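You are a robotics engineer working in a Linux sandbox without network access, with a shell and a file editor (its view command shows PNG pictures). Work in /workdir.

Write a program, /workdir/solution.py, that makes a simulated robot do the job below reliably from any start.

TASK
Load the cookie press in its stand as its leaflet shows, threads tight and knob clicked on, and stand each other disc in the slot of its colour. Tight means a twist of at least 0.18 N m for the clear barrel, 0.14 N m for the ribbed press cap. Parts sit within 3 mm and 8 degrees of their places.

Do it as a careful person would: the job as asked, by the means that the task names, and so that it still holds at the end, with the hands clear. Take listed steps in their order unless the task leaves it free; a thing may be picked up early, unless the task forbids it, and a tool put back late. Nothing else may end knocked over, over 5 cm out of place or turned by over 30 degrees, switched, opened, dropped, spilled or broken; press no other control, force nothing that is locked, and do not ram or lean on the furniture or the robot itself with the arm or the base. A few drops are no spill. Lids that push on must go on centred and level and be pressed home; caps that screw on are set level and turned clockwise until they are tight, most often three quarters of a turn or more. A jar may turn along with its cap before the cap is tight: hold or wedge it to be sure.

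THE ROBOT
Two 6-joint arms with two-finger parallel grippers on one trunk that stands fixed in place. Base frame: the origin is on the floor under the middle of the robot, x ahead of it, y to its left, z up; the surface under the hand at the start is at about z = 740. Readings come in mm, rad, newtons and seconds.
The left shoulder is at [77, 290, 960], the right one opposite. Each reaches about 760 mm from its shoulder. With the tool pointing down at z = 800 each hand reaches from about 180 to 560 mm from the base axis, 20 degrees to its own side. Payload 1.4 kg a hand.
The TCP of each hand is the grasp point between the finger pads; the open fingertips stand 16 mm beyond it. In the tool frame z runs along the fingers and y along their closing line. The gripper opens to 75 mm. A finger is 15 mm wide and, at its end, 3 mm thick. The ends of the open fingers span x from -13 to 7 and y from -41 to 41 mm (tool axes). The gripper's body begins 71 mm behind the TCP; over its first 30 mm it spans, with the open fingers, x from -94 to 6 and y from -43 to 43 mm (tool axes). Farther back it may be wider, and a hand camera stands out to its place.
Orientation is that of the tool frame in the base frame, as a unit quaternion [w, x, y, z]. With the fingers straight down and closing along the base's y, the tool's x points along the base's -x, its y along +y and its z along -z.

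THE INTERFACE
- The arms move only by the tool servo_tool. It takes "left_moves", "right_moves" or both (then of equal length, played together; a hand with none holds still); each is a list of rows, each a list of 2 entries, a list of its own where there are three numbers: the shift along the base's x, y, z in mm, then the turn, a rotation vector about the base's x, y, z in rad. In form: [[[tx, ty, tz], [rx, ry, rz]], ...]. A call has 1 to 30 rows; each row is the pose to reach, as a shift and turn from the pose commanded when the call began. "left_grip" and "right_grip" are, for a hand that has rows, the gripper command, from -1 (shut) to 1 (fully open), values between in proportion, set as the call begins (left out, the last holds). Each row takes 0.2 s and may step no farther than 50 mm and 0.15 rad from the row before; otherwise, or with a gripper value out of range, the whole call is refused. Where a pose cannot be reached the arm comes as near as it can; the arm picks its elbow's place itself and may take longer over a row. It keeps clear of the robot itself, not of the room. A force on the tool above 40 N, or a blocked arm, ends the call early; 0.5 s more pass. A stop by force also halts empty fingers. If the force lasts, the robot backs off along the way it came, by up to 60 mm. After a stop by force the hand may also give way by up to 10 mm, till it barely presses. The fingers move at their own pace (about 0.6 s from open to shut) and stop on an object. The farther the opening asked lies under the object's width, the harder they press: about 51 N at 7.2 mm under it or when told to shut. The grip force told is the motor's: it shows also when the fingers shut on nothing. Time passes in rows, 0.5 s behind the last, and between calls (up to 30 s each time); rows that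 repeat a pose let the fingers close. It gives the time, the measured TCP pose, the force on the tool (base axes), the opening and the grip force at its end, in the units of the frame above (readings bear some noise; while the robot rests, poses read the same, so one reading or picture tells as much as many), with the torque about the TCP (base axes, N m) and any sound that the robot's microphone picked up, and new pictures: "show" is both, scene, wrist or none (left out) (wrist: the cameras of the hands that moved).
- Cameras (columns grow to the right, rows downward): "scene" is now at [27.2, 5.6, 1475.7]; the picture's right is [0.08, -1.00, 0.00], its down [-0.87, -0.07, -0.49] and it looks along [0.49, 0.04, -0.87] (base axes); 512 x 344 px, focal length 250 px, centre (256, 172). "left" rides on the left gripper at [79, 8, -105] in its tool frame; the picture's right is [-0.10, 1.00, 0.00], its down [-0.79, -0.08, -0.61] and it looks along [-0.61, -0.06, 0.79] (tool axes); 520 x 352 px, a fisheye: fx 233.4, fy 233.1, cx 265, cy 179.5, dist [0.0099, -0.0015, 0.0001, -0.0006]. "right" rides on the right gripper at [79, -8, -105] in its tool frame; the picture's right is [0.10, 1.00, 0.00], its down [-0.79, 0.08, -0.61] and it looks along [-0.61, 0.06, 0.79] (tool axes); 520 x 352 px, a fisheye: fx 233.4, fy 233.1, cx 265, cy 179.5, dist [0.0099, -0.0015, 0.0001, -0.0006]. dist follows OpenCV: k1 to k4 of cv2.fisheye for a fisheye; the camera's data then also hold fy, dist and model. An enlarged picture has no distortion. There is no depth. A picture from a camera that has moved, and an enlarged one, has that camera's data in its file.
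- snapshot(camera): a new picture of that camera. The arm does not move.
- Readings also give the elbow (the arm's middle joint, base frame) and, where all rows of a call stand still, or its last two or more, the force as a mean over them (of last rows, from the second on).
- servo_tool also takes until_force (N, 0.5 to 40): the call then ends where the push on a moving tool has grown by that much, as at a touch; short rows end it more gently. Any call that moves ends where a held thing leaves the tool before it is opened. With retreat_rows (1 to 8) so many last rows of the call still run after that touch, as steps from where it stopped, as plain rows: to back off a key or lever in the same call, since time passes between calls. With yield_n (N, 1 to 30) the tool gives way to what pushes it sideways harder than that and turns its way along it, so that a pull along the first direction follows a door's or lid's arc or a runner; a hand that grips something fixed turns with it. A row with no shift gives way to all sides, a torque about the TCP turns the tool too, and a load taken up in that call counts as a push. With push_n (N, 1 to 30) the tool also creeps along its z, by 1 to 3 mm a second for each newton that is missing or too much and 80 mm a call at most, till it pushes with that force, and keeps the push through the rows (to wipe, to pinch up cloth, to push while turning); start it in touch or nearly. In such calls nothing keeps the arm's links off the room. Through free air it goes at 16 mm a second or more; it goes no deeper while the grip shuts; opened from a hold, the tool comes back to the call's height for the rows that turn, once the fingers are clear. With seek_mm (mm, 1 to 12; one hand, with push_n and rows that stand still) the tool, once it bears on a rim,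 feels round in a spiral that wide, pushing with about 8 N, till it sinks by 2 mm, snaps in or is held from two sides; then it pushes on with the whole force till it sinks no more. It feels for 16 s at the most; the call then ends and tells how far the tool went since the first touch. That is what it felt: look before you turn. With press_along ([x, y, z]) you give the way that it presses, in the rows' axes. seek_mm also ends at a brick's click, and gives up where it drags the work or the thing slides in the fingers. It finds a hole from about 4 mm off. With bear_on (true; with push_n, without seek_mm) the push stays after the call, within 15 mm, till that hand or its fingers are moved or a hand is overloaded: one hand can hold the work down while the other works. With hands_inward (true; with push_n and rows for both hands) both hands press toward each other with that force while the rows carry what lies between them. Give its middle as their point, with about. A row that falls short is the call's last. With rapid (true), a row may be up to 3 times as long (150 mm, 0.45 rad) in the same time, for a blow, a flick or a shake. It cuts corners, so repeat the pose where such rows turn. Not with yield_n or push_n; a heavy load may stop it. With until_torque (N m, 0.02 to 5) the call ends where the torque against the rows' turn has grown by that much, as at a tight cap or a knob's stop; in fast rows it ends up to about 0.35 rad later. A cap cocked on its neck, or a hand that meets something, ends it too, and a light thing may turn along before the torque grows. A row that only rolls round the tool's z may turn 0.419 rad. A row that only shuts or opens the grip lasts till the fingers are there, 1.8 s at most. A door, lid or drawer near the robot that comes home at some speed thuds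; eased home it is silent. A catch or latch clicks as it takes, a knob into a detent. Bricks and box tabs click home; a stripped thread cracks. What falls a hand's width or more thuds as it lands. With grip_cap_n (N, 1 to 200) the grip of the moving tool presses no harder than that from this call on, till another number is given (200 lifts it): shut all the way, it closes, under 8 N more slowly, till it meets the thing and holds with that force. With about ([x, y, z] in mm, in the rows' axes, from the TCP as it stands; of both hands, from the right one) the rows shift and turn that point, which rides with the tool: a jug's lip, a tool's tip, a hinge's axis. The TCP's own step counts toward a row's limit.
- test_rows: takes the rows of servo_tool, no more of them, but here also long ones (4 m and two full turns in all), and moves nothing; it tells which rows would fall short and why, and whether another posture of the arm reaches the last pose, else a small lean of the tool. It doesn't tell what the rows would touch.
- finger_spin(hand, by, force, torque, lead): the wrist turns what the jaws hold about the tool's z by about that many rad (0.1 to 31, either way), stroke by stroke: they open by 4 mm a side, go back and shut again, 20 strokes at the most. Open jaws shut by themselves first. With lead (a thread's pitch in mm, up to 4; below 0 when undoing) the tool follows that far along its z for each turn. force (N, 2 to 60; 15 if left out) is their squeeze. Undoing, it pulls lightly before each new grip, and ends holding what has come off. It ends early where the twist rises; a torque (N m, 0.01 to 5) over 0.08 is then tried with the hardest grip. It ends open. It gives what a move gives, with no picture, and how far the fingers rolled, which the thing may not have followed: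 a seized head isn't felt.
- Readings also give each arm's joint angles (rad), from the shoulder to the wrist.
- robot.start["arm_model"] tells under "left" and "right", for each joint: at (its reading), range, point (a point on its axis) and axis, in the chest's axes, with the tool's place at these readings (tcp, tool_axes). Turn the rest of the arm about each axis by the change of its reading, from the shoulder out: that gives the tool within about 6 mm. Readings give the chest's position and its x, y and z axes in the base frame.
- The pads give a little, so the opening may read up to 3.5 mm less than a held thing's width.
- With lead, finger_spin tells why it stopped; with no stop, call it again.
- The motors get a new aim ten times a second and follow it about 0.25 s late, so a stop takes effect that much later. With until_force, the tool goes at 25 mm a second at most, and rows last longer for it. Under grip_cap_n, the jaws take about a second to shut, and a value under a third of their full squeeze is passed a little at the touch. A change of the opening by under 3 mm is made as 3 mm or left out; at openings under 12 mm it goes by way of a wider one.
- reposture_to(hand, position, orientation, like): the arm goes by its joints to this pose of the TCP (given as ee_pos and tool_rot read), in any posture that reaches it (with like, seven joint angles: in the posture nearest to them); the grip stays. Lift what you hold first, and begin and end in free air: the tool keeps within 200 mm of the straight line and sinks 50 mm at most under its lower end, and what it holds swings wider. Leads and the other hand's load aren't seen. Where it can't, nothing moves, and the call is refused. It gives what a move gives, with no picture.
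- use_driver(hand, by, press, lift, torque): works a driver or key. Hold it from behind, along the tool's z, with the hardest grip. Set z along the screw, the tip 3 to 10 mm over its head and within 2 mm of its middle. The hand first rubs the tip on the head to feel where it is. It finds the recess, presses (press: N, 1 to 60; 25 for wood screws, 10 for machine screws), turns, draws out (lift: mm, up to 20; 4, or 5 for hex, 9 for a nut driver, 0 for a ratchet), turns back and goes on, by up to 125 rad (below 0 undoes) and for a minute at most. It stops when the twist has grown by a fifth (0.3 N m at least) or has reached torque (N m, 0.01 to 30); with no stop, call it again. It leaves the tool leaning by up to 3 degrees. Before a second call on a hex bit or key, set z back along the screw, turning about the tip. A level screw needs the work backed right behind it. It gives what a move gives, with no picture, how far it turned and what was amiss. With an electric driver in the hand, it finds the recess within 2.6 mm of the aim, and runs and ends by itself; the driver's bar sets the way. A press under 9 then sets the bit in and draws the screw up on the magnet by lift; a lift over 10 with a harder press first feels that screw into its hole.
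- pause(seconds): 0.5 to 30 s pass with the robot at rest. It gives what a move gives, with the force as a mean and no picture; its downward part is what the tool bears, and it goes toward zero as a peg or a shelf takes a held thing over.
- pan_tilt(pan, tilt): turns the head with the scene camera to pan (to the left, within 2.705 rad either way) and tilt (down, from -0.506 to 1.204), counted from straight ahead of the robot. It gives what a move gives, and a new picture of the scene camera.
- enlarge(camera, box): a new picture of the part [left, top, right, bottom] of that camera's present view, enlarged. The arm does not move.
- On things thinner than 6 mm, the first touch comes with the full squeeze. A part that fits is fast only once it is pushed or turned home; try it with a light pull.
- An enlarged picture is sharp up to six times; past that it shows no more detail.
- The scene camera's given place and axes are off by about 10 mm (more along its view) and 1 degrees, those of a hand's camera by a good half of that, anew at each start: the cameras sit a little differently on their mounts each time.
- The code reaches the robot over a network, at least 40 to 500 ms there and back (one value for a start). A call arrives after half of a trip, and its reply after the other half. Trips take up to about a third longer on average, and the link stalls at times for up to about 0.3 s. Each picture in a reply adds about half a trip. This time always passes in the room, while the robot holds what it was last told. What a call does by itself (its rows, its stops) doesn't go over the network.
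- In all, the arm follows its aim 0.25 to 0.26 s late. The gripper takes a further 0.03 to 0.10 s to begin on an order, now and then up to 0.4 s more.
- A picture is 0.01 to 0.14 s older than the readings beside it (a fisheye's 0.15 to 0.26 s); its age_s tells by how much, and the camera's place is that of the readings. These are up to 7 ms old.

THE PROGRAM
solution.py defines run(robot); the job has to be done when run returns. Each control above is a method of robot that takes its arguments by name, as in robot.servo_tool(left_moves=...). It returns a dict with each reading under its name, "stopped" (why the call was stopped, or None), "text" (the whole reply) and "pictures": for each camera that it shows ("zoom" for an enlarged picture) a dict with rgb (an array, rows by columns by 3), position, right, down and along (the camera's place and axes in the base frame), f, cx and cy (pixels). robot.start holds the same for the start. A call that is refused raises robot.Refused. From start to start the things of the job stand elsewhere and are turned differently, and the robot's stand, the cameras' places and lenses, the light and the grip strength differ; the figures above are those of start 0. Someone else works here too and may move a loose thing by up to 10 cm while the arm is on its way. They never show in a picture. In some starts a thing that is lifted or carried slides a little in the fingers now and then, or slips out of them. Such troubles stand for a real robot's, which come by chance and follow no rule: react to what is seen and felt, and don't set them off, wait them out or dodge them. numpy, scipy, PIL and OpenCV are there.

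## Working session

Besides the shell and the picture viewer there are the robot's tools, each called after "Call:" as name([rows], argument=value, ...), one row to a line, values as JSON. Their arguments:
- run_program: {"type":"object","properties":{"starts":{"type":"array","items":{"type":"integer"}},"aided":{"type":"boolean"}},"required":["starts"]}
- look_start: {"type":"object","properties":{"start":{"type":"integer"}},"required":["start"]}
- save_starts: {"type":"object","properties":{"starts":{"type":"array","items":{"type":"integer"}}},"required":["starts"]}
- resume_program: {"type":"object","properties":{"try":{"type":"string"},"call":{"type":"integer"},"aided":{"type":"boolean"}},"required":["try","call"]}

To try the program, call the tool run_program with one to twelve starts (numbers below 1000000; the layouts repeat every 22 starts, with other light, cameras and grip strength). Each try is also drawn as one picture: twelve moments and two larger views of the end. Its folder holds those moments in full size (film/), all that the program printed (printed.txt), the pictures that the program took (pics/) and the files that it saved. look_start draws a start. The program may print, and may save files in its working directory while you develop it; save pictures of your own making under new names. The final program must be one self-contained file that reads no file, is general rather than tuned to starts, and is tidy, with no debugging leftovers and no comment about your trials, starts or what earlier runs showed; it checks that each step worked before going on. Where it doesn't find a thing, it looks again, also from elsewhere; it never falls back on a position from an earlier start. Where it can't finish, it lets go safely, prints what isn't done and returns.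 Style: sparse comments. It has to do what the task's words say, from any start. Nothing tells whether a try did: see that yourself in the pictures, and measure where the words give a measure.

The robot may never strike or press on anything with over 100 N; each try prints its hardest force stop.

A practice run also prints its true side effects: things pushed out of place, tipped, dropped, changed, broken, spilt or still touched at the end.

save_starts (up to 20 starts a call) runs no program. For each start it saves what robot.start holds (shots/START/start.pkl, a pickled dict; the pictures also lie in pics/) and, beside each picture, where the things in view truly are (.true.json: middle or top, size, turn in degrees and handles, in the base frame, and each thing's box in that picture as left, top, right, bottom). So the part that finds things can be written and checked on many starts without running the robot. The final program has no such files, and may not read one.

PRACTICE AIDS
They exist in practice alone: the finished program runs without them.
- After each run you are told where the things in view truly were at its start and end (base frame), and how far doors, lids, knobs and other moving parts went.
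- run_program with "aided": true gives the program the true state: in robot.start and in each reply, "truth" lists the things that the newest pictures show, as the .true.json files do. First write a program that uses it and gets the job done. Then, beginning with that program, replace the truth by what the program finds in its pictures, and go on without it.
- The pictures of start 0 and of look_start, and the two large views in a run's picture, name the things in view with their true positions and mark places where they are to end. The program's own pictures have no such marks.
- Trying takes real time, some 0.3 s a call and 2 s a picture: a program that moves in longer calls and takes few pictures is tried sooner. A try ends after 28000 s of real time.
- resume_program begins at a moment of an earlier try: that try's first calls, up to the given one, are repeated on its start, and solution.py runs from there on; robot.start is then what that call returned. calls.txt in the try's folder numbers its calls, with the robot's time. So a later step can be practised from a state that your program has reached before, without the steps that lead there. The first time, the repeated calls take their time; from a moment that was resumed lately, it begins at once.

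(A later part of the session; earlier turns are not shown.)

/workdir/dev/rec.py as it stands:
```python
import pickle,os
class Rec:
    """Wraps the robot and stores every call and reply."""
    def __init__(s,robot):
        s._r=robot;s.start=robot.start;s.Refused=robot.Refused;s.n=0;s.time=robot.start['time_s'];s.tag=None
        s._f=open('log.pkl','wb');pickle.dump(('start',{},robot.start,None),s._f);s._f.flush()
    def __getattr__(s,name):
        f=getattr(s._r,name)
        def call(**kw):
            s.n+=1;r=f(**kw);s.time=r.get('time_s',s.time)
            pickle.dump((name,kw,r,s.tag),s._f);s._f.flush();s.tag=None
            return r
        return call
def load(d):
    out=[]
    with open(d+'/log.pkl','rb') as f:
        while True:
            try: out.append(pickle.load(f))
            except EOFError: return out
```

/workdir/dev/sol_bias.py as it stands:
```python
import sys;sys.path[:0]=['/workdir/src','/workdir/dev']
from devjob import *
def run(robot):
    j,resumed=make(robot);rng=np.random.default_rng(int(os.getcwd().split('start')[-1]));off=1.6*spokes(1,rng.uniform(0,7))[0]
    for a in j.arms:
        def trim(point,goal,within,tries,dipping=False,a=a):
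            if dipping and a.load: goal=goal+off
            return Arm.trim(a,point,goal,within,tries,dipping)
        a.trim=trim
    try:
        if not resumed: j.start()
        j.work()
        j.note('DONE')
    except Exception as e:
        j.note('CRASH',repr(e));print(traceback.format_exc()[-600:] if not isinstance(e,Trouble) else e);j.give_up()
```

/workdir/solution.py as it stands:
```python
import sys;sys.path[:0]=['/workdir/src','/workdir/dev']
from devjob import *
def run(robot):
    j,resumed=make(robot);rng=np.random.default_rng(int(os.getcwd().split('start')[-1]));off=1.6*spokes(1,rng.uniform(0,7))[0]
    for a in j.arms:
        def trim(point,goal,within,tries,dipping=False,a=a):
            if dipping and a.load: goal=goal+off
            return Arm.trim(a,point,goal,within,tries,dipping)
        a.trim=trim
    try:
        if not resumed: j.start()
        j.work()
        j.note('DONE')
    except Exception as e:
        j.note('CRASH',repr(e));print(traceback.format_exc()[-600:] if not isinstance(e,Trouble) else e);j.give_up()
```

Call:
run_program(starts=[314,322,243,222,253,160], aided=true)

```text
start 314: the program ran to its end; ended at 42 s after 20 calls; force stops 0; side effects: none; picture: runs/056_start314/film.png
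truly, at the start (base frame, mm): slate press stand middle [448.0, -150.0, 755.0], turned -93.0 degrees; nozzle ring middle [324.0, -14.0, 750.0], turned 34.0 degrees; tree disc middle [350.0, 206.0, 759.0], turned -116.0 degrees; chilled dough log middle [320.0, -195.0, 765.0], turned -165.0 degrees; press piston middle [341.0, -303.0, 779.0], turned -100.0 degrees; star disc middle [581.0, -178.0, 769.0], turned 7.0 degrees; heart disc middle [572.0, -106.0, 769.0], turned 7.0 degrees; fish disc middle [586.0, -214.0, 769.0], turned 7.0 degrees; shell disc middle [577.0, -142.0, 769.0], turned 7.0 degrees; clear barrel middle [472.0, 122.0, 764.0], turned 169.0 degrees; ribbed press cap middle [477.0, -403.0, 748.0], turned -170.0 degrees; black palm knob middle [616.0, -412.0, 754.0], turned 51.0 degrees; disc rest middle [350.0, 206.0, 749.0], turned 64.0 degrees; dough coaster middle [375.0, -435.0, 742.0], turned 90.0 degrees; white disc holder middle [579.0, -160.0, 749.0], turned -83.0 degrees; purple lead middle [365.0, 320.0, 742.0]
truly, at the end (base frame, mm): slate press stand middle [448.0, -150.0, 755.0], turned -93.0 degrees; nozzle ring middle [324.0, -14.0, 750.0], turned 34.0 degrees; tree disc middle [350.0, 206.0, 759.0], turned -116.0 degrees; chilled dough log middle [320.0, -195.0, 765.0], turned -165.0 degrees; press piston middle [341.0, -303.0, 779.0], turned -100.0 degrees; star disc middle [581.0, -178.0, 769.0], turned 7.0 degrees; heart disc middle [572.0, -106.0, 769.0], turned 7.0 degrees; fish disc middle [586.0, -214.0, 769.0], turned 7.0 degrees; shell disc middle [577.0, -142.0, 769.0], turned 7.0 degrees; clear barrel middle [472.0, 122.0, 764.0], turned 169.0 degrees; ribbed press cap middle [477.0, -403.0, 748.0], turned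 -170.0 degrees; black palm knob middle [616.0, -412.0, 754.0], turned 51.0 degrees; dough coaster middle [375.0, -435.0, 742.0], turned 90.0 degrees; blue lead middle [365.0, 436.0, 742.0]; purple lead middle [365.0, 320.0, 742.0]; blue flat plug middle [462.0, 462.0, 745.0], turned -90.0 degrees
       ~~~~^^^^^^^^^
  File "/workdir/src/job.py", line 600, in step
    self.save(part.name)
    ~~~~~~~~~^^^^^^^^^^^
  File "/workdir/dev/devjob.py", line 27, in save
    pickle.dump((st,loads,s.robot.n,[{k:p.name for k,p in d.items()} for d in (s.world.lodgers,s.world.pockets)]),open(f'state_{s.robot.n:03d}_{s.robot.time:.1f}.pkl','wb'));s.note('== save',label)
    ~~~~~~~~~~~^^^^^^^^^^^^^^^^^^^^^^^^^^^^^^^^^^^^^^^^^^^^^^^^^^^^^^^^^^^^^^^^^^^^^^^^^^^^^^^^^^^^^^^^^^^^^^^^^^^^^^^^^^^^^^^^^^^^^^^^^^^^^^^^^^^^^^^^^^^^^^^^^^^^^^^^^^^^^^
AttributeError: Can't get local object 'run.<locals>.trim'

start 322: the program ran to its end; ended at 43 s after 20 calls; force stops 0; side effects: none; picture: runs/056_start322/film.png
truly, at the start (base frame, mm): slate press stand middle [359.0, -54.0, 755.0], turned 92.0 degrees; nozzle ring middle [647.0, 366.0, 750.0], turned 73.0 degrees; tree disc middle [389.0, 336.0, 759.0], turned -98.0 degrees; chilled dough log middle [525.0, 4.0, 765.0], turned -116.0 degrees; press piston middle [574.0, -219.0, 779.0], turned -151.0 degrees; star disc middle [518.0, 123.0, 769.0], turned -29.0 degrees; heart disc middle [553.0, 186.0, 769.0], turned -29.0 degrees; fish disc middle [501.0, 92.0, 769.0], turned -29.0 degrees; shell disc middle [536.0, 155.0, 769.0], turned -29.0 degrees; clear barrel middle [395.0, 177.0, 764.0], turned 119.0 degrees; ribbed press cap middle [608.0, -9.0, 748.0], turned -177.0 degrees; black palm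 knob middle [707.0, -280.0, 754.0], turned -87.0 degrees; purple lead middle [415.0, 470.0, 742.0]; dough coaster middle [425.0, -285.0, 742.0], turned 90.0 degrees; blue lead middle [415.0, 586.0, 742.0]; disc rest middle [389.0, 336.0, 749.0], turned 82.0 degrees
truly, at the end (base frame, mm): slate press stand middle [359.0, -54.0, 755.0], turned 92.0 degrees; nozzle ring middle [647.0, 366.0, 750.0], turned 73.0 degrees; tree disc middle [389.0, 336.0, 759.0], turned -98.0 degrees; chilled dough log middle [525.0, 4.0, 765.0], turned -116.0 degrees; press piston middle [574.0, -219.0, 779.0], turned -151.0 degrees; star disc middle [518.0, 123.0, 769.0], turned -29.0 degrees; heart disc middle [553.0, 186.0, 769.0], turned -29.0 degrees; fish disc middle [501.0, 92.0, 769.0], turned -29.0 degrees; shell disc middle [536.0, 155.0, 769.0], turned -29.0 degrees; clear barrel middle [395.0, 177.0, 764.0], turned 119.0 degrees; ribbed press cap middle [608.0, -9.0, 748.0], turned -177.0 degrees; black palm knob middle [707.0, -280.0, 754.0], turned -87.0 degrees; purple lead middle [415.0, 470.0, 742.0]; disc rest middle [389.0, 336.0, 749.0], turned 82.0 degrees; blue lead middle [415.0, 586.0, 742.0]; dough coaster middle [425.0, -285.0, 742.0], turned 90.0 degrees
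       ~~~~^^^^^^^^^
  File "/workdir/src/job.py", line 600, in step
    self.save(part.name)
    ~~~~~~~~~^^^^^^^^^^^
  File "/workdir/dev/devjob.py", line 27, in save
    pickle.dump((st,loads,s.robot.n,[{k:p.name for k,p in d.items()} for d in (s.world.lodgers,s.world.pockets)]),open(f'state_{s.robot.n:03d}_{s.robot.time:.1f}.pkl','wb'));s.note('== save',label)
    ~~~~~~~~~~~^^^^^^^^^^^^^^^^^^^^^^^^^^^^^^^^^^^^^^^^^^^^^^^^^^^^^^^^^^^^^^^^^^^^^^^^^^^^^^^^^^^^^^^^^^^^^^^^^^^^^^^^^^^^^^^^^^^^^^^^^^^^^^^^^^^^^^^^^^^^^^^^^^^^^^^^^^^^^^
AttributeError: Can't get local object 'run.<locals>.trim'

start 243: the program ran to its end; ended at 41 s after 20 calls; force stops 0; side effects: none; picture: runs/056_start243/film.png
truly, at the start (base frame, mm): slate press stand middle [618.0, 102.0, 755.0], turned -101.0 degrees; nozzle ring middle [450.0, -41.0, 750.0], turned -143.0 degrees; tree disc middle [493.0, 98.0, 759.0], turned -77.0 degrees; chilled dough log middle [440.0, -289.0, 765.0], turned -23.0 degrees; press piston middle [525.0, -321.0, 779.0], turned -174.0 degrees; star disc middle [561.0, -223.0, 769.0], turned -3.0 degrees; heart disc middle [564.0, -151.0, 769.0], turned -3.0 degrees; fish disc middle [559.0, -259.0, 769.0], turned -3.0 degrees; shell disc middle [563.0, -187.0, 769.0], turned -3.0 degrees; clear barrel middle [392.0, 191.0, 764.0], turned -120.0 degrees; ribbed press cap middle [708.0, -199.0, 748.0], turned 1.0 degrees; black palm knob middle [567.0, -389.0, 754.0], turned -61.0 degrees; dough coaster middle [475.0, -435.0, 742.0], turned 90.0 degrees; disc rest middle [493.0, 98.0, 749.0], turned 103.0 degrees; purple lead middle [465.0, 320.0, 742.0]
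truly, at the end (base frame, mm): slate press stand middle [618.0, 102.0, 755.0], turned -101.0 degrees; nozzle ring middle [450.0, -41.0, 750.0], turned -143.0 degrees; tree disc middle [493.0, 98.0, 759.0], turned -77.0 degrees; chilled dough log middle [440.0, -289.0, 765.0], turned -23.0 degrees; press piston middle [525.0, -321.0, 779.0], turned -174.0 degrees; star disc middle [561.0, -223.0, 769.0], turned -3.0 degrees; heart disc middle [564.0, -151.0, 769.0], turned -3.0 degrees; fish disc middle [559.0, -259.0, 769.0], turned -3.0 degrees; shell disc middle [563.0, -187.0, 769.0], turned -3.0 degrees; clear barrel middle [392.0, 191.0, 764.0], turned -120.0 degrees; ribbed press cap middle [708.0, -199.0, 748.0], turned 1.0 degrees; black palm knob middle [567.0, -389.0, 754.0], turned -61.0 degrees; blue lead middle [465.0, 436.0, 742.0]
       ~~~~^^^^^^^^^
  File "/workdir/src/job.py", line 600, in step
    self.save(part.name)
    ~~~~~~~~~^^^^^^^^^^^
  File "/workdir/dev/devjob.py", line 27, in save
    pickle.dump((st,loads,s.robot.n,[{k:p.name for k,p in d.items()} for d in (s.world.lodgers,s.world.pockets)]),open(f'state_{s.robot.n:03d}_{s.robot.time:.1f}.pkl','wb'));s.note('== save',label)
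    ~~~~~~~~~~~^^^^^^^^^^^^^^^^^^^^^^^^^^^^^^^^^^^^^^^^^^^^^^^^^^^^^^^^^^^^^^^^^^^^^^^^^^^^^^^^^^^^^^^^^^^^^^^^^^^^^^^^^^^^^^^^^^^^^^^^^^^^^^^^^^^^^^^^^^^^^^^^^^^^^^^^^^^^^^
AttributeError: Can't get local object 'run.<locals>.trim'

start 222: the program ran to its end; ended at 47 s after 20 calls; force stops 0; side effects: none; picture: runs/056_start222/film.png
truly, at the start (base frame, mm): slate press stand middle [457.0, -82.0, 755.0], turned -92.0 degrees; nozzle ring middle [632.0, -14.0, 750.0], turned 91.0 degrees; tree disc middle [419.0, 124.0, 759.0], turned -82.0 degrees; chilled dough log middle [478.0, -300.0, 765.0], turned 39.0 degrees; press piston middle [324.0, -203.0, 779.0], turned 142.0 degrees; star disc middle [573.0, -166.0, 769.0], turned -1.0 degrees; fish disc middle [573.0, -202.0, 769.0], turned -1.0 degrees; shell disc middle [574.0, -130.0, 769.0], turned -1.0 degrees; clear barrel middle [507.0, 128.0, 764.0], turned 61.0 degrees; ribbed press cap middle [559.0, -388.0, 748.0], turned -123.0 degrees; black palm knob middle [382.0, -283.0, 754.0], turned 31.0 degrees; disc rest middle [419.0, 124.0, 749.0], turned 98.0 degrees; dough coaster middle [425.0, -385.0, 742.0], turned 90.0 degrees; white disc holder middle [574.0, -148.0, 749.0], turned -91.0 degrees; purple lead middle [415.0, 370.0, 742.0]; purple round plug middle [513.0, 344.0, 746.0], turned -90.0 degrees
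truly, at the end (base frame, mm): slate press stand middle [457.0, -82.0, 755.0], turned -92.0 degrees; nozzle ring middle [632.0, -14.0, 750.0], turned 91.0 degrees; tree disc middle [419.0, 124.0, 759.0], turned -82.0 degrees; chilled dough log middle [478.0, -300.0, 765.0], turned 39.0 degrees; press piston middle [324.0, -203.0, 779.0], turned 142.0 degrees; star disc middle [573.0, -166.0, 769.0], turned -1.0 degrees; heart disc middle [574.0, -94.0, 769.0], turned -1.0 degrees; fish disc middle [573.0, -202.0, 769.0], turned -1.0 degrees; shell disc middle [574.0, -130.0, 769.0], turned -1.0 degrees; clear barrel middle [507.0, 128.0, 764.0], turned 61.0 degrees; ribbed press cap middle [559.0, -388.0, 748.0], turned -123.0 degrees; black palm knob middle [382.0, -283.0, 754.0], turned 31.0 degrees; blue lead middle [415.0, 486.0, 742.0]; dough coaster middle [425.0, -385.0, 742.0], turned 90.0 degrees; purple lead middle [415.0, 370.0, 742.0]
       ~~~~^^^^^^^^^
  File "/workdir/src/job.py", line 600, in step
    self.save(part.name)
    ~~~~~~~~~^^^^^^^^^^^
  File "/workdir/dev/devjob.py", line 27, in save
    pickle.dump((st,loads,s.robot.n,[{k:p.name for k,p in d.items()} for d in (s.world.lodgers,s.world.pockets)]),open(f'state_{s.robot.n:03d}_{s.robot.time:.1f}.pkl','wb'));s.note('== save',label)
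    ~~~~~~~~~~~^^^^^^^^^^^^^^^^^^^^^^^^^^^^^^^^^^^^^^^^^^^^^^^^^^^^^^^^^^^^^^^^^^^^^^^^^^^^^^^^^^^^^^^^^^^^^^^^^^^^^^^^^^^^^^^^^^^^^^^^^^^^^^^^^^^^^^^^^^^^^^^^^^^^^^^^^^^^^^
AttributeError: Can't get local object 'run.<locals>.trim'

start 253: the program ran to its end; ended at 43 s after 20 calls; force stops 0; side effects: none; picture: runs/056_start253/film.png
truly, at the start (base frame, mm): slate press stand middle [400.0, -14.0, 755.0], turned -135.0 degrees; nozzle ring middle [571.0, 244.0, 750.0], turned 99.0 degrees; tree disc middle [389.0, 244.0, 759.0], turned -88.0 degrees; chilled dough log middle [306.0, -340.0, 765.0], turned 178.0 degrees; press piston middle [360.0, -190.0, 779.0], turned -35.0 degrees; star disc middle [593.0, -12.0, 769.0], turned -7.0 degrees; heart disc middle [602.0, 60.0, 769.0], turned -7.0 degrees; fish disc middle [588.0, -48.0, 769.0], turned -7.0 degrees; shell disc middle [597.0, 24.0, 769.0], turned -7.0 degrees; clear barrel middle [399.0, 350.0, 765.0], turned -4.0 degrees; ribbed press cap middle [460.0, -227.0, 748.0], turned -50.0 degrees; black palm knob middle [551.0, -262.0, 754.0], turned 33.0 degrees; disc rest middle [389.0, 244.0, 749.0], turned 92.0 degrees; dough coaster middle [375.0, -335.0, 742.0], turned 90.0 degrees; white disc holder middle [595.0, 6.0, 749.0], turned -97.0 degrees; purple lead middle [365.0, 420.0, 742.0]
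truly, at the end (base frame, mm): slate press stand middle [400.0, -14.0, 755.0], turned -135.0 degrees; nozzle ring middle [571.0, 244.0, 750.0], turned 99.0 degrees; tree disc middle [389.0, 244.0, 759.0], turned -88.0 degrees; chilled dough log middle [306.0, -340.0, 765.0], turned 178.0 degrees; press piston middle [360.0, -190.0, 779.0], turned -35.0 degrees; star disc middle [593.0, -12.0, 769.0], turned -7.0 degrees; heart disc middle [602.0, 60.0, 769.0], turned -7.0 degrees; fish disc middle [588.0, -48.0, 769.0], turned -7.0 degrees; shell disc middle [597.0, 24.0, 769.0], turned -7.0 degrees; clear barrel middle [399.0, 350.0, 765.0], turned -4.0 degrees; ribbed press cap middle [460.0, -227.0, 748.0], turned -50.0 degrees; black palm knob middle [551.0, -262.0, 754.0], turned 33.0 degrees; purple lead middle [365.0, 420.0, 742.0]; blue lead middle [364.0, 536.0, 742.0]; dough coaster middle [375.0, -335.0, 742.0], turned 90.0 degrees; disc rest middle [389.0, 244.0, 749.0], turned 92.0 degrees
       ~~~~^^^^^^^^^
  File "/workdir/src/job.py", line 600, in step
    self.save(part.name)
    ~~~~~~~~~^^^^^^^^^^^
  File "/workdir/dev/devjob.py", line 27, in save
    pickle.dump((st,loads,s.robot.n,[{k:p.name for k,p in d.items()} for d in (s.world.lodgers,s.world.pockets)]),open(f'state_{s.robot.n:03d}_{s.robot.time:.1f}.pkl','wb'));s.note('== save',label)
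    ~~~~~~~~~~~^^^^^^^^^^^^^^^^^^^^^^^^^^^^^^^^^^^^^^^^^^^^^^^^^^^^^^^^^^^^^^^^^^^^^^^^^^^^^^^^^^^^^^^^^^^^^^^^^^^^^^^^^^^^^^^^^^^^^^^^^^^^^^^^^^^^^^^^^^^^^^^^^^^^^^^^^^^^^^
AttributeError: Can't get local object 'run.<locals>.trim'

start 160: the program ran to its end; ended at 46 s after 20 calls; force stops 0; side effects: none; picture: runs/056_start160/film.png
truly, at the start (base frame, mm): slate press stand middle [448.0, -150.0, 755.0], turned -93.0 degrees; nozzle ring middle [324.0, -14.0, 750.0], turned 34.0 degrees; tree disc middle [350.0, 206.0, 759.0], turned -116.0 degrees; chilled dough log middle [320.0, -195.0, 765.0], turned -165.0 degrees; press piston middle [341.0, -303.0, 779.0], turned -100.0 degrees; star disc middle [581.0, -178.0, 769.0], turned 7.0 degrees; heart disc middle [572.0, -106.0, 769.0], turned 7.0 degrees; fish disc middle [586.0, -214.0, 769.0], turned 7.0 degrees; shell disc middle [577.0, -142.0, 769.0], turned 7.0 degrees; clear barrel middle [472.0, 122.0, 764.0], turned 169.0 degrees; ribbed press cap middle [477.0, -403.0, 748.0], turned -170.0 degrees; black palm knob middle [616.0, -412.0, 754.0], turned 51.0 degrees; disc rest middle [350.0, 206.0, 749.0], turned 64.0 degrees; dough coaster middle [375.0, -435.0, 742.0], turned 90.0 degrees; purple lead middle [365.0, 320.0, 742.0]; white disc holder middle [579.0, -160.0, 749.0], turned -83.0 degrees
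truly, at the end (base frame, mm): slate press stand middle [448.0, -150.0, 755.0], turned -93.0 degrees; nozzle ring middle [324.0, -14.0, 750.0], turned 34.0 degrees; tree disc middle [350.0, 206.0, 759.0], turned -116.0 degrees; chilled dough log middle [320.0, -195.0, 765.0], turned -165.0 degrees; press piston middle [341.0, -303.0, 779.0], turned -100.0 degrees; star disc middle [581.0, -178.0, 769.0], turned 7.0 degrees; heart disc middle [572.0, -106.0, 769.0], turned 7.0 degrees; fish disc middle [586.0, -214.0, 769.0], turned 7.0 degrees; shell disc middle [577.0, -142.0, 769.0], turned 7.0 degrees; clear barrel middle [472.0, 122.0, 764.0], turned 169.0 degrees; ribbed press cap middle [477.0, -403.0, 748.0], turned -170.0 degrees; black palm knob middle [616.0, -412.0, 754.0], turned 51.0 degrees; dough coaster middle [375.0, -435.0, 742.0], turned 90.0 degrees; blue lead middle [365.0, 436.0, 742.0]; purple lead middle [365.0, 320.0, 742.0]; blue flat plug middle [462.0, 462.0, 745.0], turned -90.0 degrees
       ~~~~^^^^^^^^^
  File "/workdir/src/job.py", line 600, in step
    self.save(part.name)
    ~~~~~~~~~^^^^^^^^^^^
  File "/workdir/dev/devjob.py", line 27, in save
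    pickle.dump((st,loads,s.robot.n,[{k:p.name for k,p in d.items()} for d in (s.world.lodgers,s.world.pockets)]),open(f'state_{s.robot.n:03d}_{s.robot.time:.1f}.pkl','wb'));s.note('== save',label)
    ~~~~~~~~~~~^^^^^^^^^^^^^^^^^^^^^^^^^^^^^^^^^^^^^^^^^^^^^^^^^^^^^^^^^^^^^^^^^^^^^^^^^^^^^^^^^^^^^^^^^^^^^^^^^^^^^^^^^^^^^^^^^^^^^^^^^^^^^^^^^^^^^^^^^^^^^^^^^^^^^^^^^^^^^^
AttributeError: Can't get local object 'run.<locals>.trim'
```

```bash
cd /workdir && . dev/env; sed -i "s/^SKIP={/SKIP={'trim',/" dev/devjob.py; rm -rf runs/056_*; grep -n "^SKIP" dev/devjob.py | cut -c1-60; diff solution.py dev/sol_bias.py && echo ok
```

```text
12:SKIP={'trim','either_way','results','claims','rests','lag
ok
```

Call:
run_program(starts=[314,322,243,222,253,160], aided=true)

```text
start 314: the program ran to its end; ended at 608 s after 375 calls; force stops 0; side effects: none; picture: runs/057_start314/film.png
truly, at the start (base frame, mm): slate press stand middle [448.0, -150.0, 755.0], turned -93.0 degrees; nozzle ring middle [324.0, -14.0, 750.0], turned 34.0 degrees; tree disc middle [350.0, 206.0, 759.0], turned -116.0 degrees; chilled dough log middle [320.0, -195.0, 765.0], turned -165.0 degrees; press piston middle [341.0, -303.0, 779.0], turned -100.0 degrees; star disc middle [581.0, -178.0, 769.0], turned 7.0 degrees; heart disc middle [572.0, -106.0, 769.0], turned 7.0 degrees; fish disc middle [586.0, -214.0, 769.0], turned 7.0 degrees; shell disc middle [577.0, -142.0, 769.0], turned 7.0 degrees; clear barrel middle [472.0, 122.0, 764.0], turned 169.0 degrees; ribbed press cap middle [477.0, -403.0, 748.0], turned -170.0 degrees; black palm knob middle [616.0, -412.0, 754.0], turned 51.0 degrees; disc rest middle [350.0, 206.0, 749.0], turned 64.0 degrees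; dough coaster middle [375.0, -435.0, 742.0], turned 90.0 degrees; white disc holder middle [579.0, -160.0, 749.0], turned -83.0 degrees; purple lead middle [365.0, 320.0, 742.0]
truly, at the end (base frame, mm): slate press stand middle [448.0, -150.0, 755.0], turned -93.0 degrees; nozzle ring middle [453.0, -65.0, 772.0], turned 25.0 degrees; chilled dough log middle [453.0, -66.0, 797.0], turned -169.0 degrees; press piston middle [453.0, -65.0, 861.0], turned -75.0 degrees; star disc middle [447.0, -155.0, 772.0], turned -2.0 degrees; heart disc middle [445.0, -190.0, 772.0], turned 177.0 degrees; fish disc middle [444.0, -224.0, 772.0], turned 177.0 degrees; shell disc middle [441.0, -260.0, 772.0], turned 177.0 degrees; clear barrel middle [453.0, -65.0, 819.0], turned 44.0 degrees; ribbed press cap middle [453.0, -65.0, 864.0], turned -134.0 degrees; black palm knob middle [453.0, -65.0, 902.0], turned 92.0 degrees; dough coaster middle [375.0, -435.0, 742.0], turned 90.0 degrees; blue lead middle [365.0, 436.0, 742.0]; purple lead middle [365.0, 320.0, 742.0]; blue flat plug middle [462.0, 462.0, 745.0], turned -90.0 degrees

start 322: the program ran to its end; ended at 671 s after 425 calls; force stops 0; side effects: none; picture: runs/057_start322/film.png
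truly, at the start (base frame, mm): slate press stand middle [359.0, -54.0, 755.0], turned 92.0 degrees; nozzle ring middle [647.0, 366.0, 750.0], turned 73.0 degrees; tree disc middle [389.0, 336.0, 759.0], turned -98.0 degrees; chilled dough log middle [525.0, 4.0, 765.0], turned -116.0 degrees; press piston middle [574.0, -219.0, 779.0], turned -151.0 degrees; star disc middle [518.0, 123.0, 769.0], turned -29.0 degrees; heart disc middle [553.0, 186.0, 769.0], turned -29.0 degrees; fish disc middle [501.0, 92.0, 769.0], turned -29.0 degrees; shell disc middle [536.0, 155.0, 769.0], turned -29.0 degrees; clear barrel middle [395.0, 177.0, 764.0], turned 119.0 degrees; ribbed press cap middle [608.0, -9.0, 748.0], turned -177.0 degrees; black palm knob middle [707.0, -280.0, 754.0], turned -87.0 degrees; purple lead middle [415.0, 470.0, 742.0]; dough coaster middle [425.0, -285.0, 742.0], turned 90.0 degrees; blue lead middle [415.0, 586.0, 742.0]; disc rest middle [389.0, 336.0, 749.0], turned 82.0 degrees
truly, at the end (base frame, mm): slate press stand middle [359.0, -54.0, 755.0], turned 92.0 degrees; nozzle ring middle [362.0, -139.0, 772.0], turned -29.0 degrees; tree disc middle [362.0, -139.0, 770.0], turned -171.0 degrees; chilled dough log middle [362.0, -138.0, 797.0], turned -156.0 degrees; press piston middle [362.0, -138.0, 861.0], turned -134.0 degrees; star disc middle [360.0, -49.0, 772.0], turned 2.0 degrees; heart disc middle [356.0, -13.0, 772.0], turned -178.0 degrees; fish disc middle [355.0, 21.0, 772.0], turned -178.0 degrees; shell disc middle [356.0, 56.0, 772.0], turned -178.0 degrees; clear barrel middle [362.0, -139.0, 819.0], turned 36.0 degrees; ribbed press cap middle [362.0, -139.0, 864.0], turned -177.0 degrees; black palm knob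 middle [362.0, -138.0, 902.0], turned -55.0 degrees; purple lead middle [415.0, 470.0, 742.0]; disc rest middle [389.0, 336.0, 749.0], turned 82.0 degrees; blue lead middle [415.0, 586.0, 742.0]; dough coaster middle [425.0, -285.0, 742.0], turned 90.0 degrees

start 243: the program ran to its end; ended at 882 s after 555 calls; force stops 0; side effects: none; picture: runs/057_start243/film.png
truly, at the start (base frame, mm): slate press stand middle [618.0, 102.0, 755.0], turned -101.0 degrees; nozzle ring middle [450.0, -41.0, 750.0], turned -143.0 degrees; tree disc middle [493.0, 98.0, 759.0], turned -77.0 degrees; chilled dough log middle [440.0, -289.0, 765.0], turned -23.0 degrees; press piston middle [525.0, -321.0, 779.0], turned -174.0 degrees; star disc middle [561.0, -223.0, 769.0], turned -3.0 degrees; heart disc middle [564.0, -151.0, 769.0], turned -3.0 degrees; fish disc middle [559.0, -259.0, 769.0], turned -3.0 degrees; shell disc middle [563.0, -187.0, 769.0], turned -3.0 degrees; clear barrel middle [392.0, 191.0, 764.0], turned -120.0 degrees; ribbed press cap middle [708.0, -199.0, 748.0], turned 1.0 degrees; black palm knob middle [567.0, -389.0, 754.0], turned -61.0 degrees; dough coaster middle [475.0, -435.0, 742.0], turned 90.0 degrees; disc rest middle [493.0, 98.0, 749.0], turned 103.0 degrees; purple lead middle [465.0, 320.0, 742.0]
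truly, at the end (base frame, mm): slate press stand middle [618.0, 102.0, 755.0], turned -101.0 degrees; nozzle ring middle [635.0, 186.0, 772.0], turned -101.0 degrees; tree disc middle [634.0, 185.0, 770.0], turned -89.0 degrees; chilled dough log middle [635.0, 185.0, 797.0], turned 43.0 degrees; press piston middle [635.0, 186.0, 861.0], turned -108.0 degrees; star disc middle [616.0, 97.0, 772.0], turned -11.0 degrees; heart disc middle [610.0, 63.0, 772.0], turned -11.0 degrees; fish disc middle [605.0, 29.0, 772.0], turned -10.0 degrees; shell disc middle [596.0, -6.0, 772.0], turned -11.0 degrees; clear barrel middle [635.0, 186.0, 819.0], turned 163.0 degrees; ribbed press cap middle [635.0, 186.0, 864.0], turned 82.0 degrees; black palm knob middle [635.0, 186.0, 902.0], turned 19.0 degrees; blue lead middle [465.0, 436.0, 742.0]

start 222: the program ran to its end; ended at 1011 s after 482 calls; force stops 0; side effects: none; picture: runs/057_start222/film.png
truly, at the start (base frame, mm): slate press stand middle [457.0, -82.0, 755.0], turned -92.0 degrees; nozzle ring middle [632.0, -14.0, 750.0], turned 91.0 degrees; tree disc middle [419.0, 124.0, 759.0], turned -82.0 degrees; chilled dough log middle [478.0, -300.0, 765.0], turned 39.0 degrees; press piston middle [324.0, -203.0, 779.0], turned 142.0 degrees; star disc middle [573.0, -166.0, 769.0], turned -1.0 degrees; fish disc middle [573.0, -202.0, 769.0], turned -1.0 degrees; shell disc middle [574.0, -130.0, 769.0], turned -1.0 degrees; clear barrel middle [507.0, 128.0, 764.0], turned 61.0 degrees; ribbed press cap middle [559.0, -388.0, 748.0], turned -123.0 degrees; black palm knob middle [382.0, -283.0, 754.0], turned 31.0 degrees; disc rest middle [419.0, 124.0, 749.0], turned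 98.0 degrees; dough coaster middle [425.0, -385.0, 742.0], turned 90.0 degrees; white disc holder middle [574.0, -148.0, 749.0], turned -91.0 degrees; purple lead middle [415.0, 370.0, 742.0]; purple round plug middle [513.0, 344.0, 746.0], turned -90.0 degrees
truly, at the end (base frame, mm): slate press stand middle [457.0, -82.0, 755.0], turned -93.0 degrees; nozzle ring middle [461.0, 3.0, 772.0], turned 146.0 degrees; tree disc middle [461.0, 3.0, 770.0], turned 38.0 degrees; chilled dough log middle [462.0, 4.0, 797.0], turned 64.0 degrees; press piston middle [462.0, 3.0, 861.0], turned 152.0 degrees; star disc middle [457.0, -87.0, 772.0], turned -2.0 degrees; heart disc middle [454.0, -122.0, 772.0], turned 178.0 degrees; fish disc middle [455.0, -157.0, 772.0], turned 178.0 degrees; shell disc middle [453.0, -192.0, 772.0], turned 178.0 degrees; clear barrel middle [461.0, 3.0, 819.0], turned 33.0 degrees; ribbed press cap middle [461.0, 3.0, 864.0], turned -68.0 degrees; black palm knob middle [462.0, 3.0, 902.0], turned 73.0 degrees; blue lead middle [415.0, 486.0, 742.0]; dough coaster middle [425.0, -385.0, 742.0], turned 90.0 degrees; purple lead middle [415.0, 370.0, 742.0]

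start 253: the program ran to its end; ended at 792 s after 501 calls; force stops 0; side effects: none; picture: runs/057_start253/film.png
truly, at the start (base frame, mm): slate press stand middle [400.0, -14.0, 755.0], turned -135.0 degrees; nozzle ring middle [571.0, 244.0, 750.0], turned 99.0 degrees; tree disc middle [389.0, 244.0, 759.0], turned -88.0 degrees; chilled dough log middle [306.0, -340.0, 765.0], turned 178.0 degrees; press piston middle [360.0, -190.0, 779.0], turned -35.0 degrees; star disc middle [593.0, -12.0, 769.0], turned -7.0 degrees; heart disc middle [602.0, 60.0, 769.0], turned -7.0 degrees; fish disc middle [588.0, -48.0, 769.0], turned -7.0 degrees; shell disc middle [597.0, 24.0, 769.0], turned -7.0 degrees; clear barrel middle [399.0, 350.0, 765.0], turned -4.0 degrees; ribbed press cap middle [460.0, -227.0, 748.0], turned -50.0 degrees; black palm knob middle [551.0, -262.0, 754.0], turned 33.0 degrees; disc rest middle [389.0, 244.0, 749.0], turned 92.0 degrees; dough coaster middle [375.0, -335.0, 742.0], turned 90.0 degrees; white disc holder middle [595.0, 6.0, 749.0], turned -97.0 degrees; purple lead middle [365.0, 420.0, 742.0]
truly, at the end (base frame, mm): slate press stand middle [400.0, -14.0, 755.0], turned -135.0 degrees; nozzle ring middle [461.0, 46.0, 772.0], turned 44.0 degrees; tree disc middle [461.0, 47.0, 770.0], turned -90.0 degrees; chilled dough log middle [462.0, 46.0, 797.0], turned -89.0 degrees; press piston middle [461.0, 47.0, 861.0], turned -7.0 degrees; star disc middle [398.0, -18.0, 772.0], turned 134.0 degrees; heart disc middle [372.0, -41.0, 772.0], turned 135.0 degrees; fish disc middle [347.0, -66.0, 772.0], turned 135.0 degrees; shell disc middle [323.0, -92.0, 772.0], turned 135.0 degrees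; clear barrel middle [461.0, 46.0, 819.0], turned 123.0 degrees; ribbed press cap middle [461.0, 46.0, 864.0], turned -26.0 degrees; black palm knob middle [461.0, 47.0, 902.0], turned 78.0 degrees; purple lead middle [365.0, 420.0, 742.0]; blue lead middle [364.0, 536.0, 742.0]; dough coaster middle [375.0, -335.0, 742.0], turned 90.0 degrees; purple flat plug middle [462.0, 446.0, 745.0], turned -90.0 degrees

start 160: the program ran to its end; ended at 669 s after 379 calls; force stops 0; side effects: none; picture: runs/057_start160/film.png
truly, at the start (base frame, mm): slate press stand middle [448.0, -150.0, 755.0], turned -93.0 degrees; nozzle ring middle [324.0, -14.0, 750.0], turned 34.0 degrees; tree disc middle [350.0, 206.0, 759.0], turned -116.0 degrees; chilled dough log middle [320.0, -195.0, 765.0], turned -165.0 degrees; press piston middle [341.0, -303.0, 779.0], turned -100.0 degrees; star disc middle [581.0, -178.0, 769.0], turned 7.0 degrees; heart disc middle [572.0, -106.0, 769.0], turned 7.0 degrees; fish disc middle [586.0, -214.0, 769.0], turned 7.0 degrees; shell disc middle [577.0, -142.0, 769.0], turned 7.0 degrees; clear barrel middle [472.0, 122.0, 764.0], turned 169.0 degrees; ribbed press cap middle [477.0, -403.0, 748.0], turned -170.0 degrees; black palm knob middle [616.0, -412.0, 754.0], turned 51.0 degrees; disc rest middle [350.0, 206.0, 749.0], turned 64.0 degrees; dough coaster middle [375.0, -435.0, 742.0], turned 90.0 degrees; purple lead middle [365.0, 320.0, 742.0]; white disc holder middle [579.0, -160.0, 749.0], turned -83.0 degrees
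truly, at the end (base frame, mm): slate press stand middle [448.0, -150.0, 755.0], turned -93.0 degrees; nozzle ring middle [453.0, -65.0, 772.0], turned 25.0 degrees; chilled dough log middle [453.0, -65.0, 797.0], turned -167.0 degrees; press piston middle [453.0, -65.0, 861.0], turned -74.0 degrees; star disc middle [447.0, -155.0, 772.0], turned -3.0 degrees; heart disc middle [447.0, -190.0, 772.0], turned 177.0 degrees; fish disc middle [445.0, -225.0, 772.0], turned 177.0 degrees; shell disc middle [443.0, -260.0, 772.0], turned 177.0 degrees; clear barrel middle [453.0, -65.0, 819.0], turned 45.0 degrees; ribbed press cap middle [453.0, -65.0, 864.0], turned -131.0 degrees; black palm knob middle [453.0, -65.0, 902.0], turned 92.0 degrees; dough coaster middle [375.0, -435.0, 742.0], turned 90.0 degrees; blue lead middle [365.0, 436.0, 742.0]; purple lead middle [365.0, 320.0, 742.0]; blue flat plug middle [462.0, 462.0, 745.0], turned -90.0 degrees; white round plug middle [463.0, 527.0, 746.0], turned -90.0 degrees
```

```bash
cd /workdir; ls runs | tail -5; grep -E "dipped|miss|TROUBLE" runs/057_*/notes.txt | head -60; diff /tmp/src_051/job.py src/job.py; diff -rq /tmp/src_051 src
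```

```text
057_start222
057_start243
057_start253
057_start314
057_start322
runs/057_start160/notes.txt: 34    62 miss [-2.0, -1.0, -0.0]
runs/057_start160/notes.txt: 34    62 dipped [-2.3 -1.2 -1.6|-0.4 0.8 0.3] [-7.5, -5.1, 2.8]
runs/057_start160/notes.txt: 40    70 miss [-1.7, -1.4, -0.0]
runs/057_start160/notes.txt: 40    70 dipped [-0.9 -1.1 -0.6|-0.0 0.1 -0.3] [-1.0, 0.6, 3.2]
runs/057_start160/notes.txt: 46    78 miss [0.6, 1.0, 0.0]
runs/057_start160/notes.txt: 46    78 dipped [-0.2 0.6 -5.5|0.0 0.1 0.1] [-4.1, -3.4, 3.4]
runs/057_start160/notes.txt: 69   114 miss [-0.1, -0.9, 0.0]
runs/057_start160/notes.txt: 69   114 dipped [-0.5 -1.9 1.1|-0.3 -0.4 -0.1] [1.7, -1.5, 4.4]
runs/057_start160/notes.txt:118   191 miss [1.0, 0.5, 0.0]
runs/057_start160/notes.txt:118   191 dipped [-1.4 -1.6 -6.4|0.5 -0.1 0.5] [1.2, 0.5, 4.0]
runs/057_start160/notes.txt:167   310 miss [1.0, 1.3, 0.0]
runs/057_start160/notes.txt:167   310 dipped [-0.2 1.0 -8.5|-0.6 0.4 -0.1] [-1.8, -1.5, 0.7]
runs/057_start160/notes.txt:191   345 miss [1.0, -0.1, 0.0]
runs/057_start160/notes.txt:191   345 dipped [-0.1 -0.5 -10.1|-0.5 0.6 -0.2] [-3.6, -1.5, -1.9]
runs/057_start160/notes.txt:212   380 miss [1.5, 0.1, 0.0]
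runs/057_start160/notes.txt:212   380 dipped [0.7 -0.4 -6.3|-0.0 0.1 -0.2] [-2.4, -1.3, -0.4]
runs/057_start160/notes.txt:262   493 miss [-1.2, -1.0, -0.0]
runs/057_start160/notes.txt:262   493 dipped [-1.6 -1.3 -8.7|-0.7 1.2 0.0] [-2.3, -1.9, 0.5]
runs/057_start160/notes.txt:288   538 miss [1.4, 0.1, -0.0]
runs/057_start160/notes.txt:288   538 dipped [-0.8 -1.2 -5.3|0.3 0.3 -0.1] [-1.5, -0.2, 3.2]
runs/057_start160/notes.txt:314   579 miss [-1.6, 0.7, 0.0]
runs/057_start160/notes.txt:314   579 dipped [-4.3 0.1 -7.7|-0.3 1.2 -0.4] [-3.9, -1.3, 1.9]
runs/057_start160/notes.txt:345   620 miss [-3.0, 0.3, -0.0]
runs/057_start160/notes.txt:345   620 dipped [-6.2 -0.0 -5.7|-0.1 1.8 -0.2] [-2.6, -0.1, 1.6]
runs/057_start160/notes.txt:372   658 miss [-2.4, 0.5, 0.0]
runs/057_start160/notes.txt:372   658 dipped [-4.5 0.1 -6.0|0.3 1.3 -0.2] [-2.6, -0.5, 2.5]
runs/057_start222/notes.txt: 25    59 TROUBLE the hand does not get down to the nozzle ring
runs/057_start222/notes.txt: 57   117 miss [1.0, 3.0, -0.0]
runs/057_start222/notes.txt: 57   117 dipped [0.4 3.3 -1.2|0.5 -0.4 0.1] [-3.3, -2.9, 5.4]
runs/057_start222/notes.txt: 67   131 miss [-1.4, 1.5, -0.0]
runs/057_start222/notes.txt: 67   131 dipped [-2.1 -0.1 -1.0|-0.3 0.2 0.3] [-2.8, -3.2, 5.6]
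runs/057_start222/notes.txt: 74   140 miss [1.0, 2.2, -0.0]
runs/057_start222/notes.txt: 74   140 dipped [0.5 0.2 -2.0|0.0 -0.0 0.0] [-2.1, -0.4, 2.8]
runs/057_start222/notes.txt: 78   147 miss [1.7, 2.5, -0.0]
runs/057_start222/notes.txt: 78   147 dipped [0.3 -0.4 -5.9|-0.1 0.1 -0.0] [-3.3, -1.1, 1.7]
runs/057_start222/notes.txt:105   191 miss [-2.4, 1.1, 0.0]
runs/057_start222/notes.txt:105   191 dipped [-0.7 -0.2 1.6|-0.2 -0.5 -0.1] [-1.3, 1.1, 2.6]
runs/057_start222/notes.txt:143   256 miss [-0.6, 0.7, -0.0]
runs/057_start222/notes.txt:143   256 dipped [-1.0 0.7 -1.3|0.2 -0.0 -0.4] [-1.9, 1.6, 3.2]
runs/057_start222/notes.txt:147   262 miss [1.9, -1.2, 0.0]
runs/057_start222/notes.txt:147   262 dipped [0.0 -0.3 -9.0|0.5 0.3 0.2] [-1.9, 1.5, 1.2]
runs/057_start222/notes.txt:187   411 TROUBLE the thread of the clear barrel does not take
runs/057_start222/notes.txt:232   519 miss [-0.9, 0.6, -0.0]
runs/057_start222/notes.txt:232   519 dipped [-0.9 4.1 -7.6|-1.1 1.4 0.2] [-1.5, 1.4, 1.7]
runs/057_start222/notes.txt:280   645 miss [-1.6, 1.5, 0.0]
runs/057_start222/notes.txt:280   645 dipped [-2.4 0.8 -12.1|-0.8 1.2 0.1] [-2.0, -2.6, -0.4]
runs/057_start222/notes.txt:298   674 miss [0.5, 1.5, 0.0]
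runs/057_start222/notes.txt:298   674 dipped [-0.5 1.5 -9.3|-0.9 0.4 0.2] [-0.7, -2.7, 0.4]
runs/057_start222/notes.txt:322   715 miss [-0.3, 1.4, -0.0]
runs/057_start222/notes.txt:322   715 dipped [-1.2 0.8 -8.7|-0.3 0.6 -0.3] [-2.7, -2.6, 1.7]
runs/057_start222/notes.txt:370   826 miss [2.5, 3.0, 0.0]
runs/057_start222/notes.txt:370   826 dipped [2.1 4.0 0.3|0.7 -0.9 0.3] [-4.4, -3.2, 1.4]
runs/057_start222/notes.txt:377   836 miss [-0.8, 0.9, -0.0]
runs/057_start222/notes.txt:377   836 dipped [-2.5 -1.0 -8.2|-0.6 0.9 -0.0] [-5.2, -3.5, 0.1]
runs/057_start222/notes.txt:401   882 miss [-1.6, 2.1, 0.0]
runs/057_start222/notes.txt:401   882 dipped [-4.0 0.7 -6.9|-0.7 0.6 0.6] [-0.9, -1.3, 2.0]
runs/057_start222/notes.txt:422   921 miss [-2.0, 1.9, 0.0]
runs/057_start222/notes.txt:422   921 dipped [-4.9 0.6 -8.9|-0.3 1.3 0.0] [-2.0, -1.3, 1.9]
runs/057_start222/notes.txt:448   960 miss [2.2, -0.4, 0.0]
runs/057_start222/notes.txt:448   960 dipped [-5.3 -0.6 -7.2|-0.1 1.5 -0.0] [-5.3, -1.1, 0.5]
6a7,8
> # where to aim, try after try, about the middle of a seat
> AIMS = np.vstack([np.zeros((3, 3)), 1.3 * spokes(3), np.zeros(3), 2.2 * spokes(5, 1)])
406c408,409
<         for shift in np.vstack([np.zeros((2, 3)), 1.3 * spokes(3), 2.2 * spokes(5, 1)]):
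---
>         misses = [np.zeros(3)]
>         for shift in AIMS * (0.5 if part.name == 'nozzle ring' else 1):
411c414,415
<             arm.trim(foot(), apply(tool(entry), foot()) + shift, 0.5, 6, dipping=True)
---
>             aim = apply(tool(entry), foot()) + shift - np.mean(misses, 0)
>             arm.trim(foot(), aim, 0.5, 6, dipping=True)
413c417,419
<             self.must(arm.dip(foot(), apply(tool(entry), foot())[2] - (3 if entry - short < 3 else 8)))
---
>             self.must(arm.dip(foot(), aim[2] - (3 if entry - short < 3 else 8)))
>             misses.append(np.clip(apply(arm.tool_at(arm.dipped(foot(), aim[2])), foot()) - aim, -3, 3) * [1, 1, 0])
>             self.note('miss', misses[-1])
Files /tmp/src_051/__pycache__/job.cpython-313.pyc and src/__pycache__/job.cpython-313.pyc differ
Files /tmp/src_051/job.py and src/job.py differ
```

```bash
cd /workdir; . dev/env; python3 dev/build.py; wc solution.py; grep -n "note\|truth" solution.py | head; python3 -m pyflakes solution.py 2>&1 | head; diff dev/solution_051.py solution.py; cp solution.py dev/solution_058.py; rm -rf /tmp/src_058; cp -r src /tmp/src_058
```

```text
twice: set()
unused: []
long lines: 0 lines: 2634
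  2634  16023 122902 solution.py
1744:    def note_bystanders(self, other):
1774:            self.note_bystanders(other)
python3.13: No module named pyflakes
2002a2003,2004
> # where to aim, try after try, about the middle of a seat
> AIMS = np.vstack([np.zeros((3, 3)), 1.3 * spokes(3), np.zeros(3), 2.2 * spokes(5, 1)])
2384c2386,2387
<         for shift in np.vstack([np.zeros((2, 3)), 1.3 * spokes(3), 2.2 * spokes(5, 1)]):
---
>         misses = [np.zeros(3)]
>         for shift in AIMS * (0.5 if part.name == 'nozzle ring' else 1):
2389,2390c2392,2395
<             arm.trim(foot(), apply(tool(entry), foot()) + shift, 0.5, 6, dipping=True)
<             self.must(arm.dip(foot(), apply(tool(entry), foot())[2] - (3 if entry - short < 3 else 8)))
---
>             aim = apply(tool(entry), foot()) + shift - np.mean(misses, 0)
>             arm.trim(foot(), aim, 0.5, 6, dipping=True)
>             self.must(arm.dip(foot(), aim[2] - (3 if entry - short < 3 else 8)))
>             misses.append(np.clip(apply(arm.tool_at(arm.dipped(foot(), aim[2])), foot()) - aim, -3, 3) * [1, 1, 0])
```

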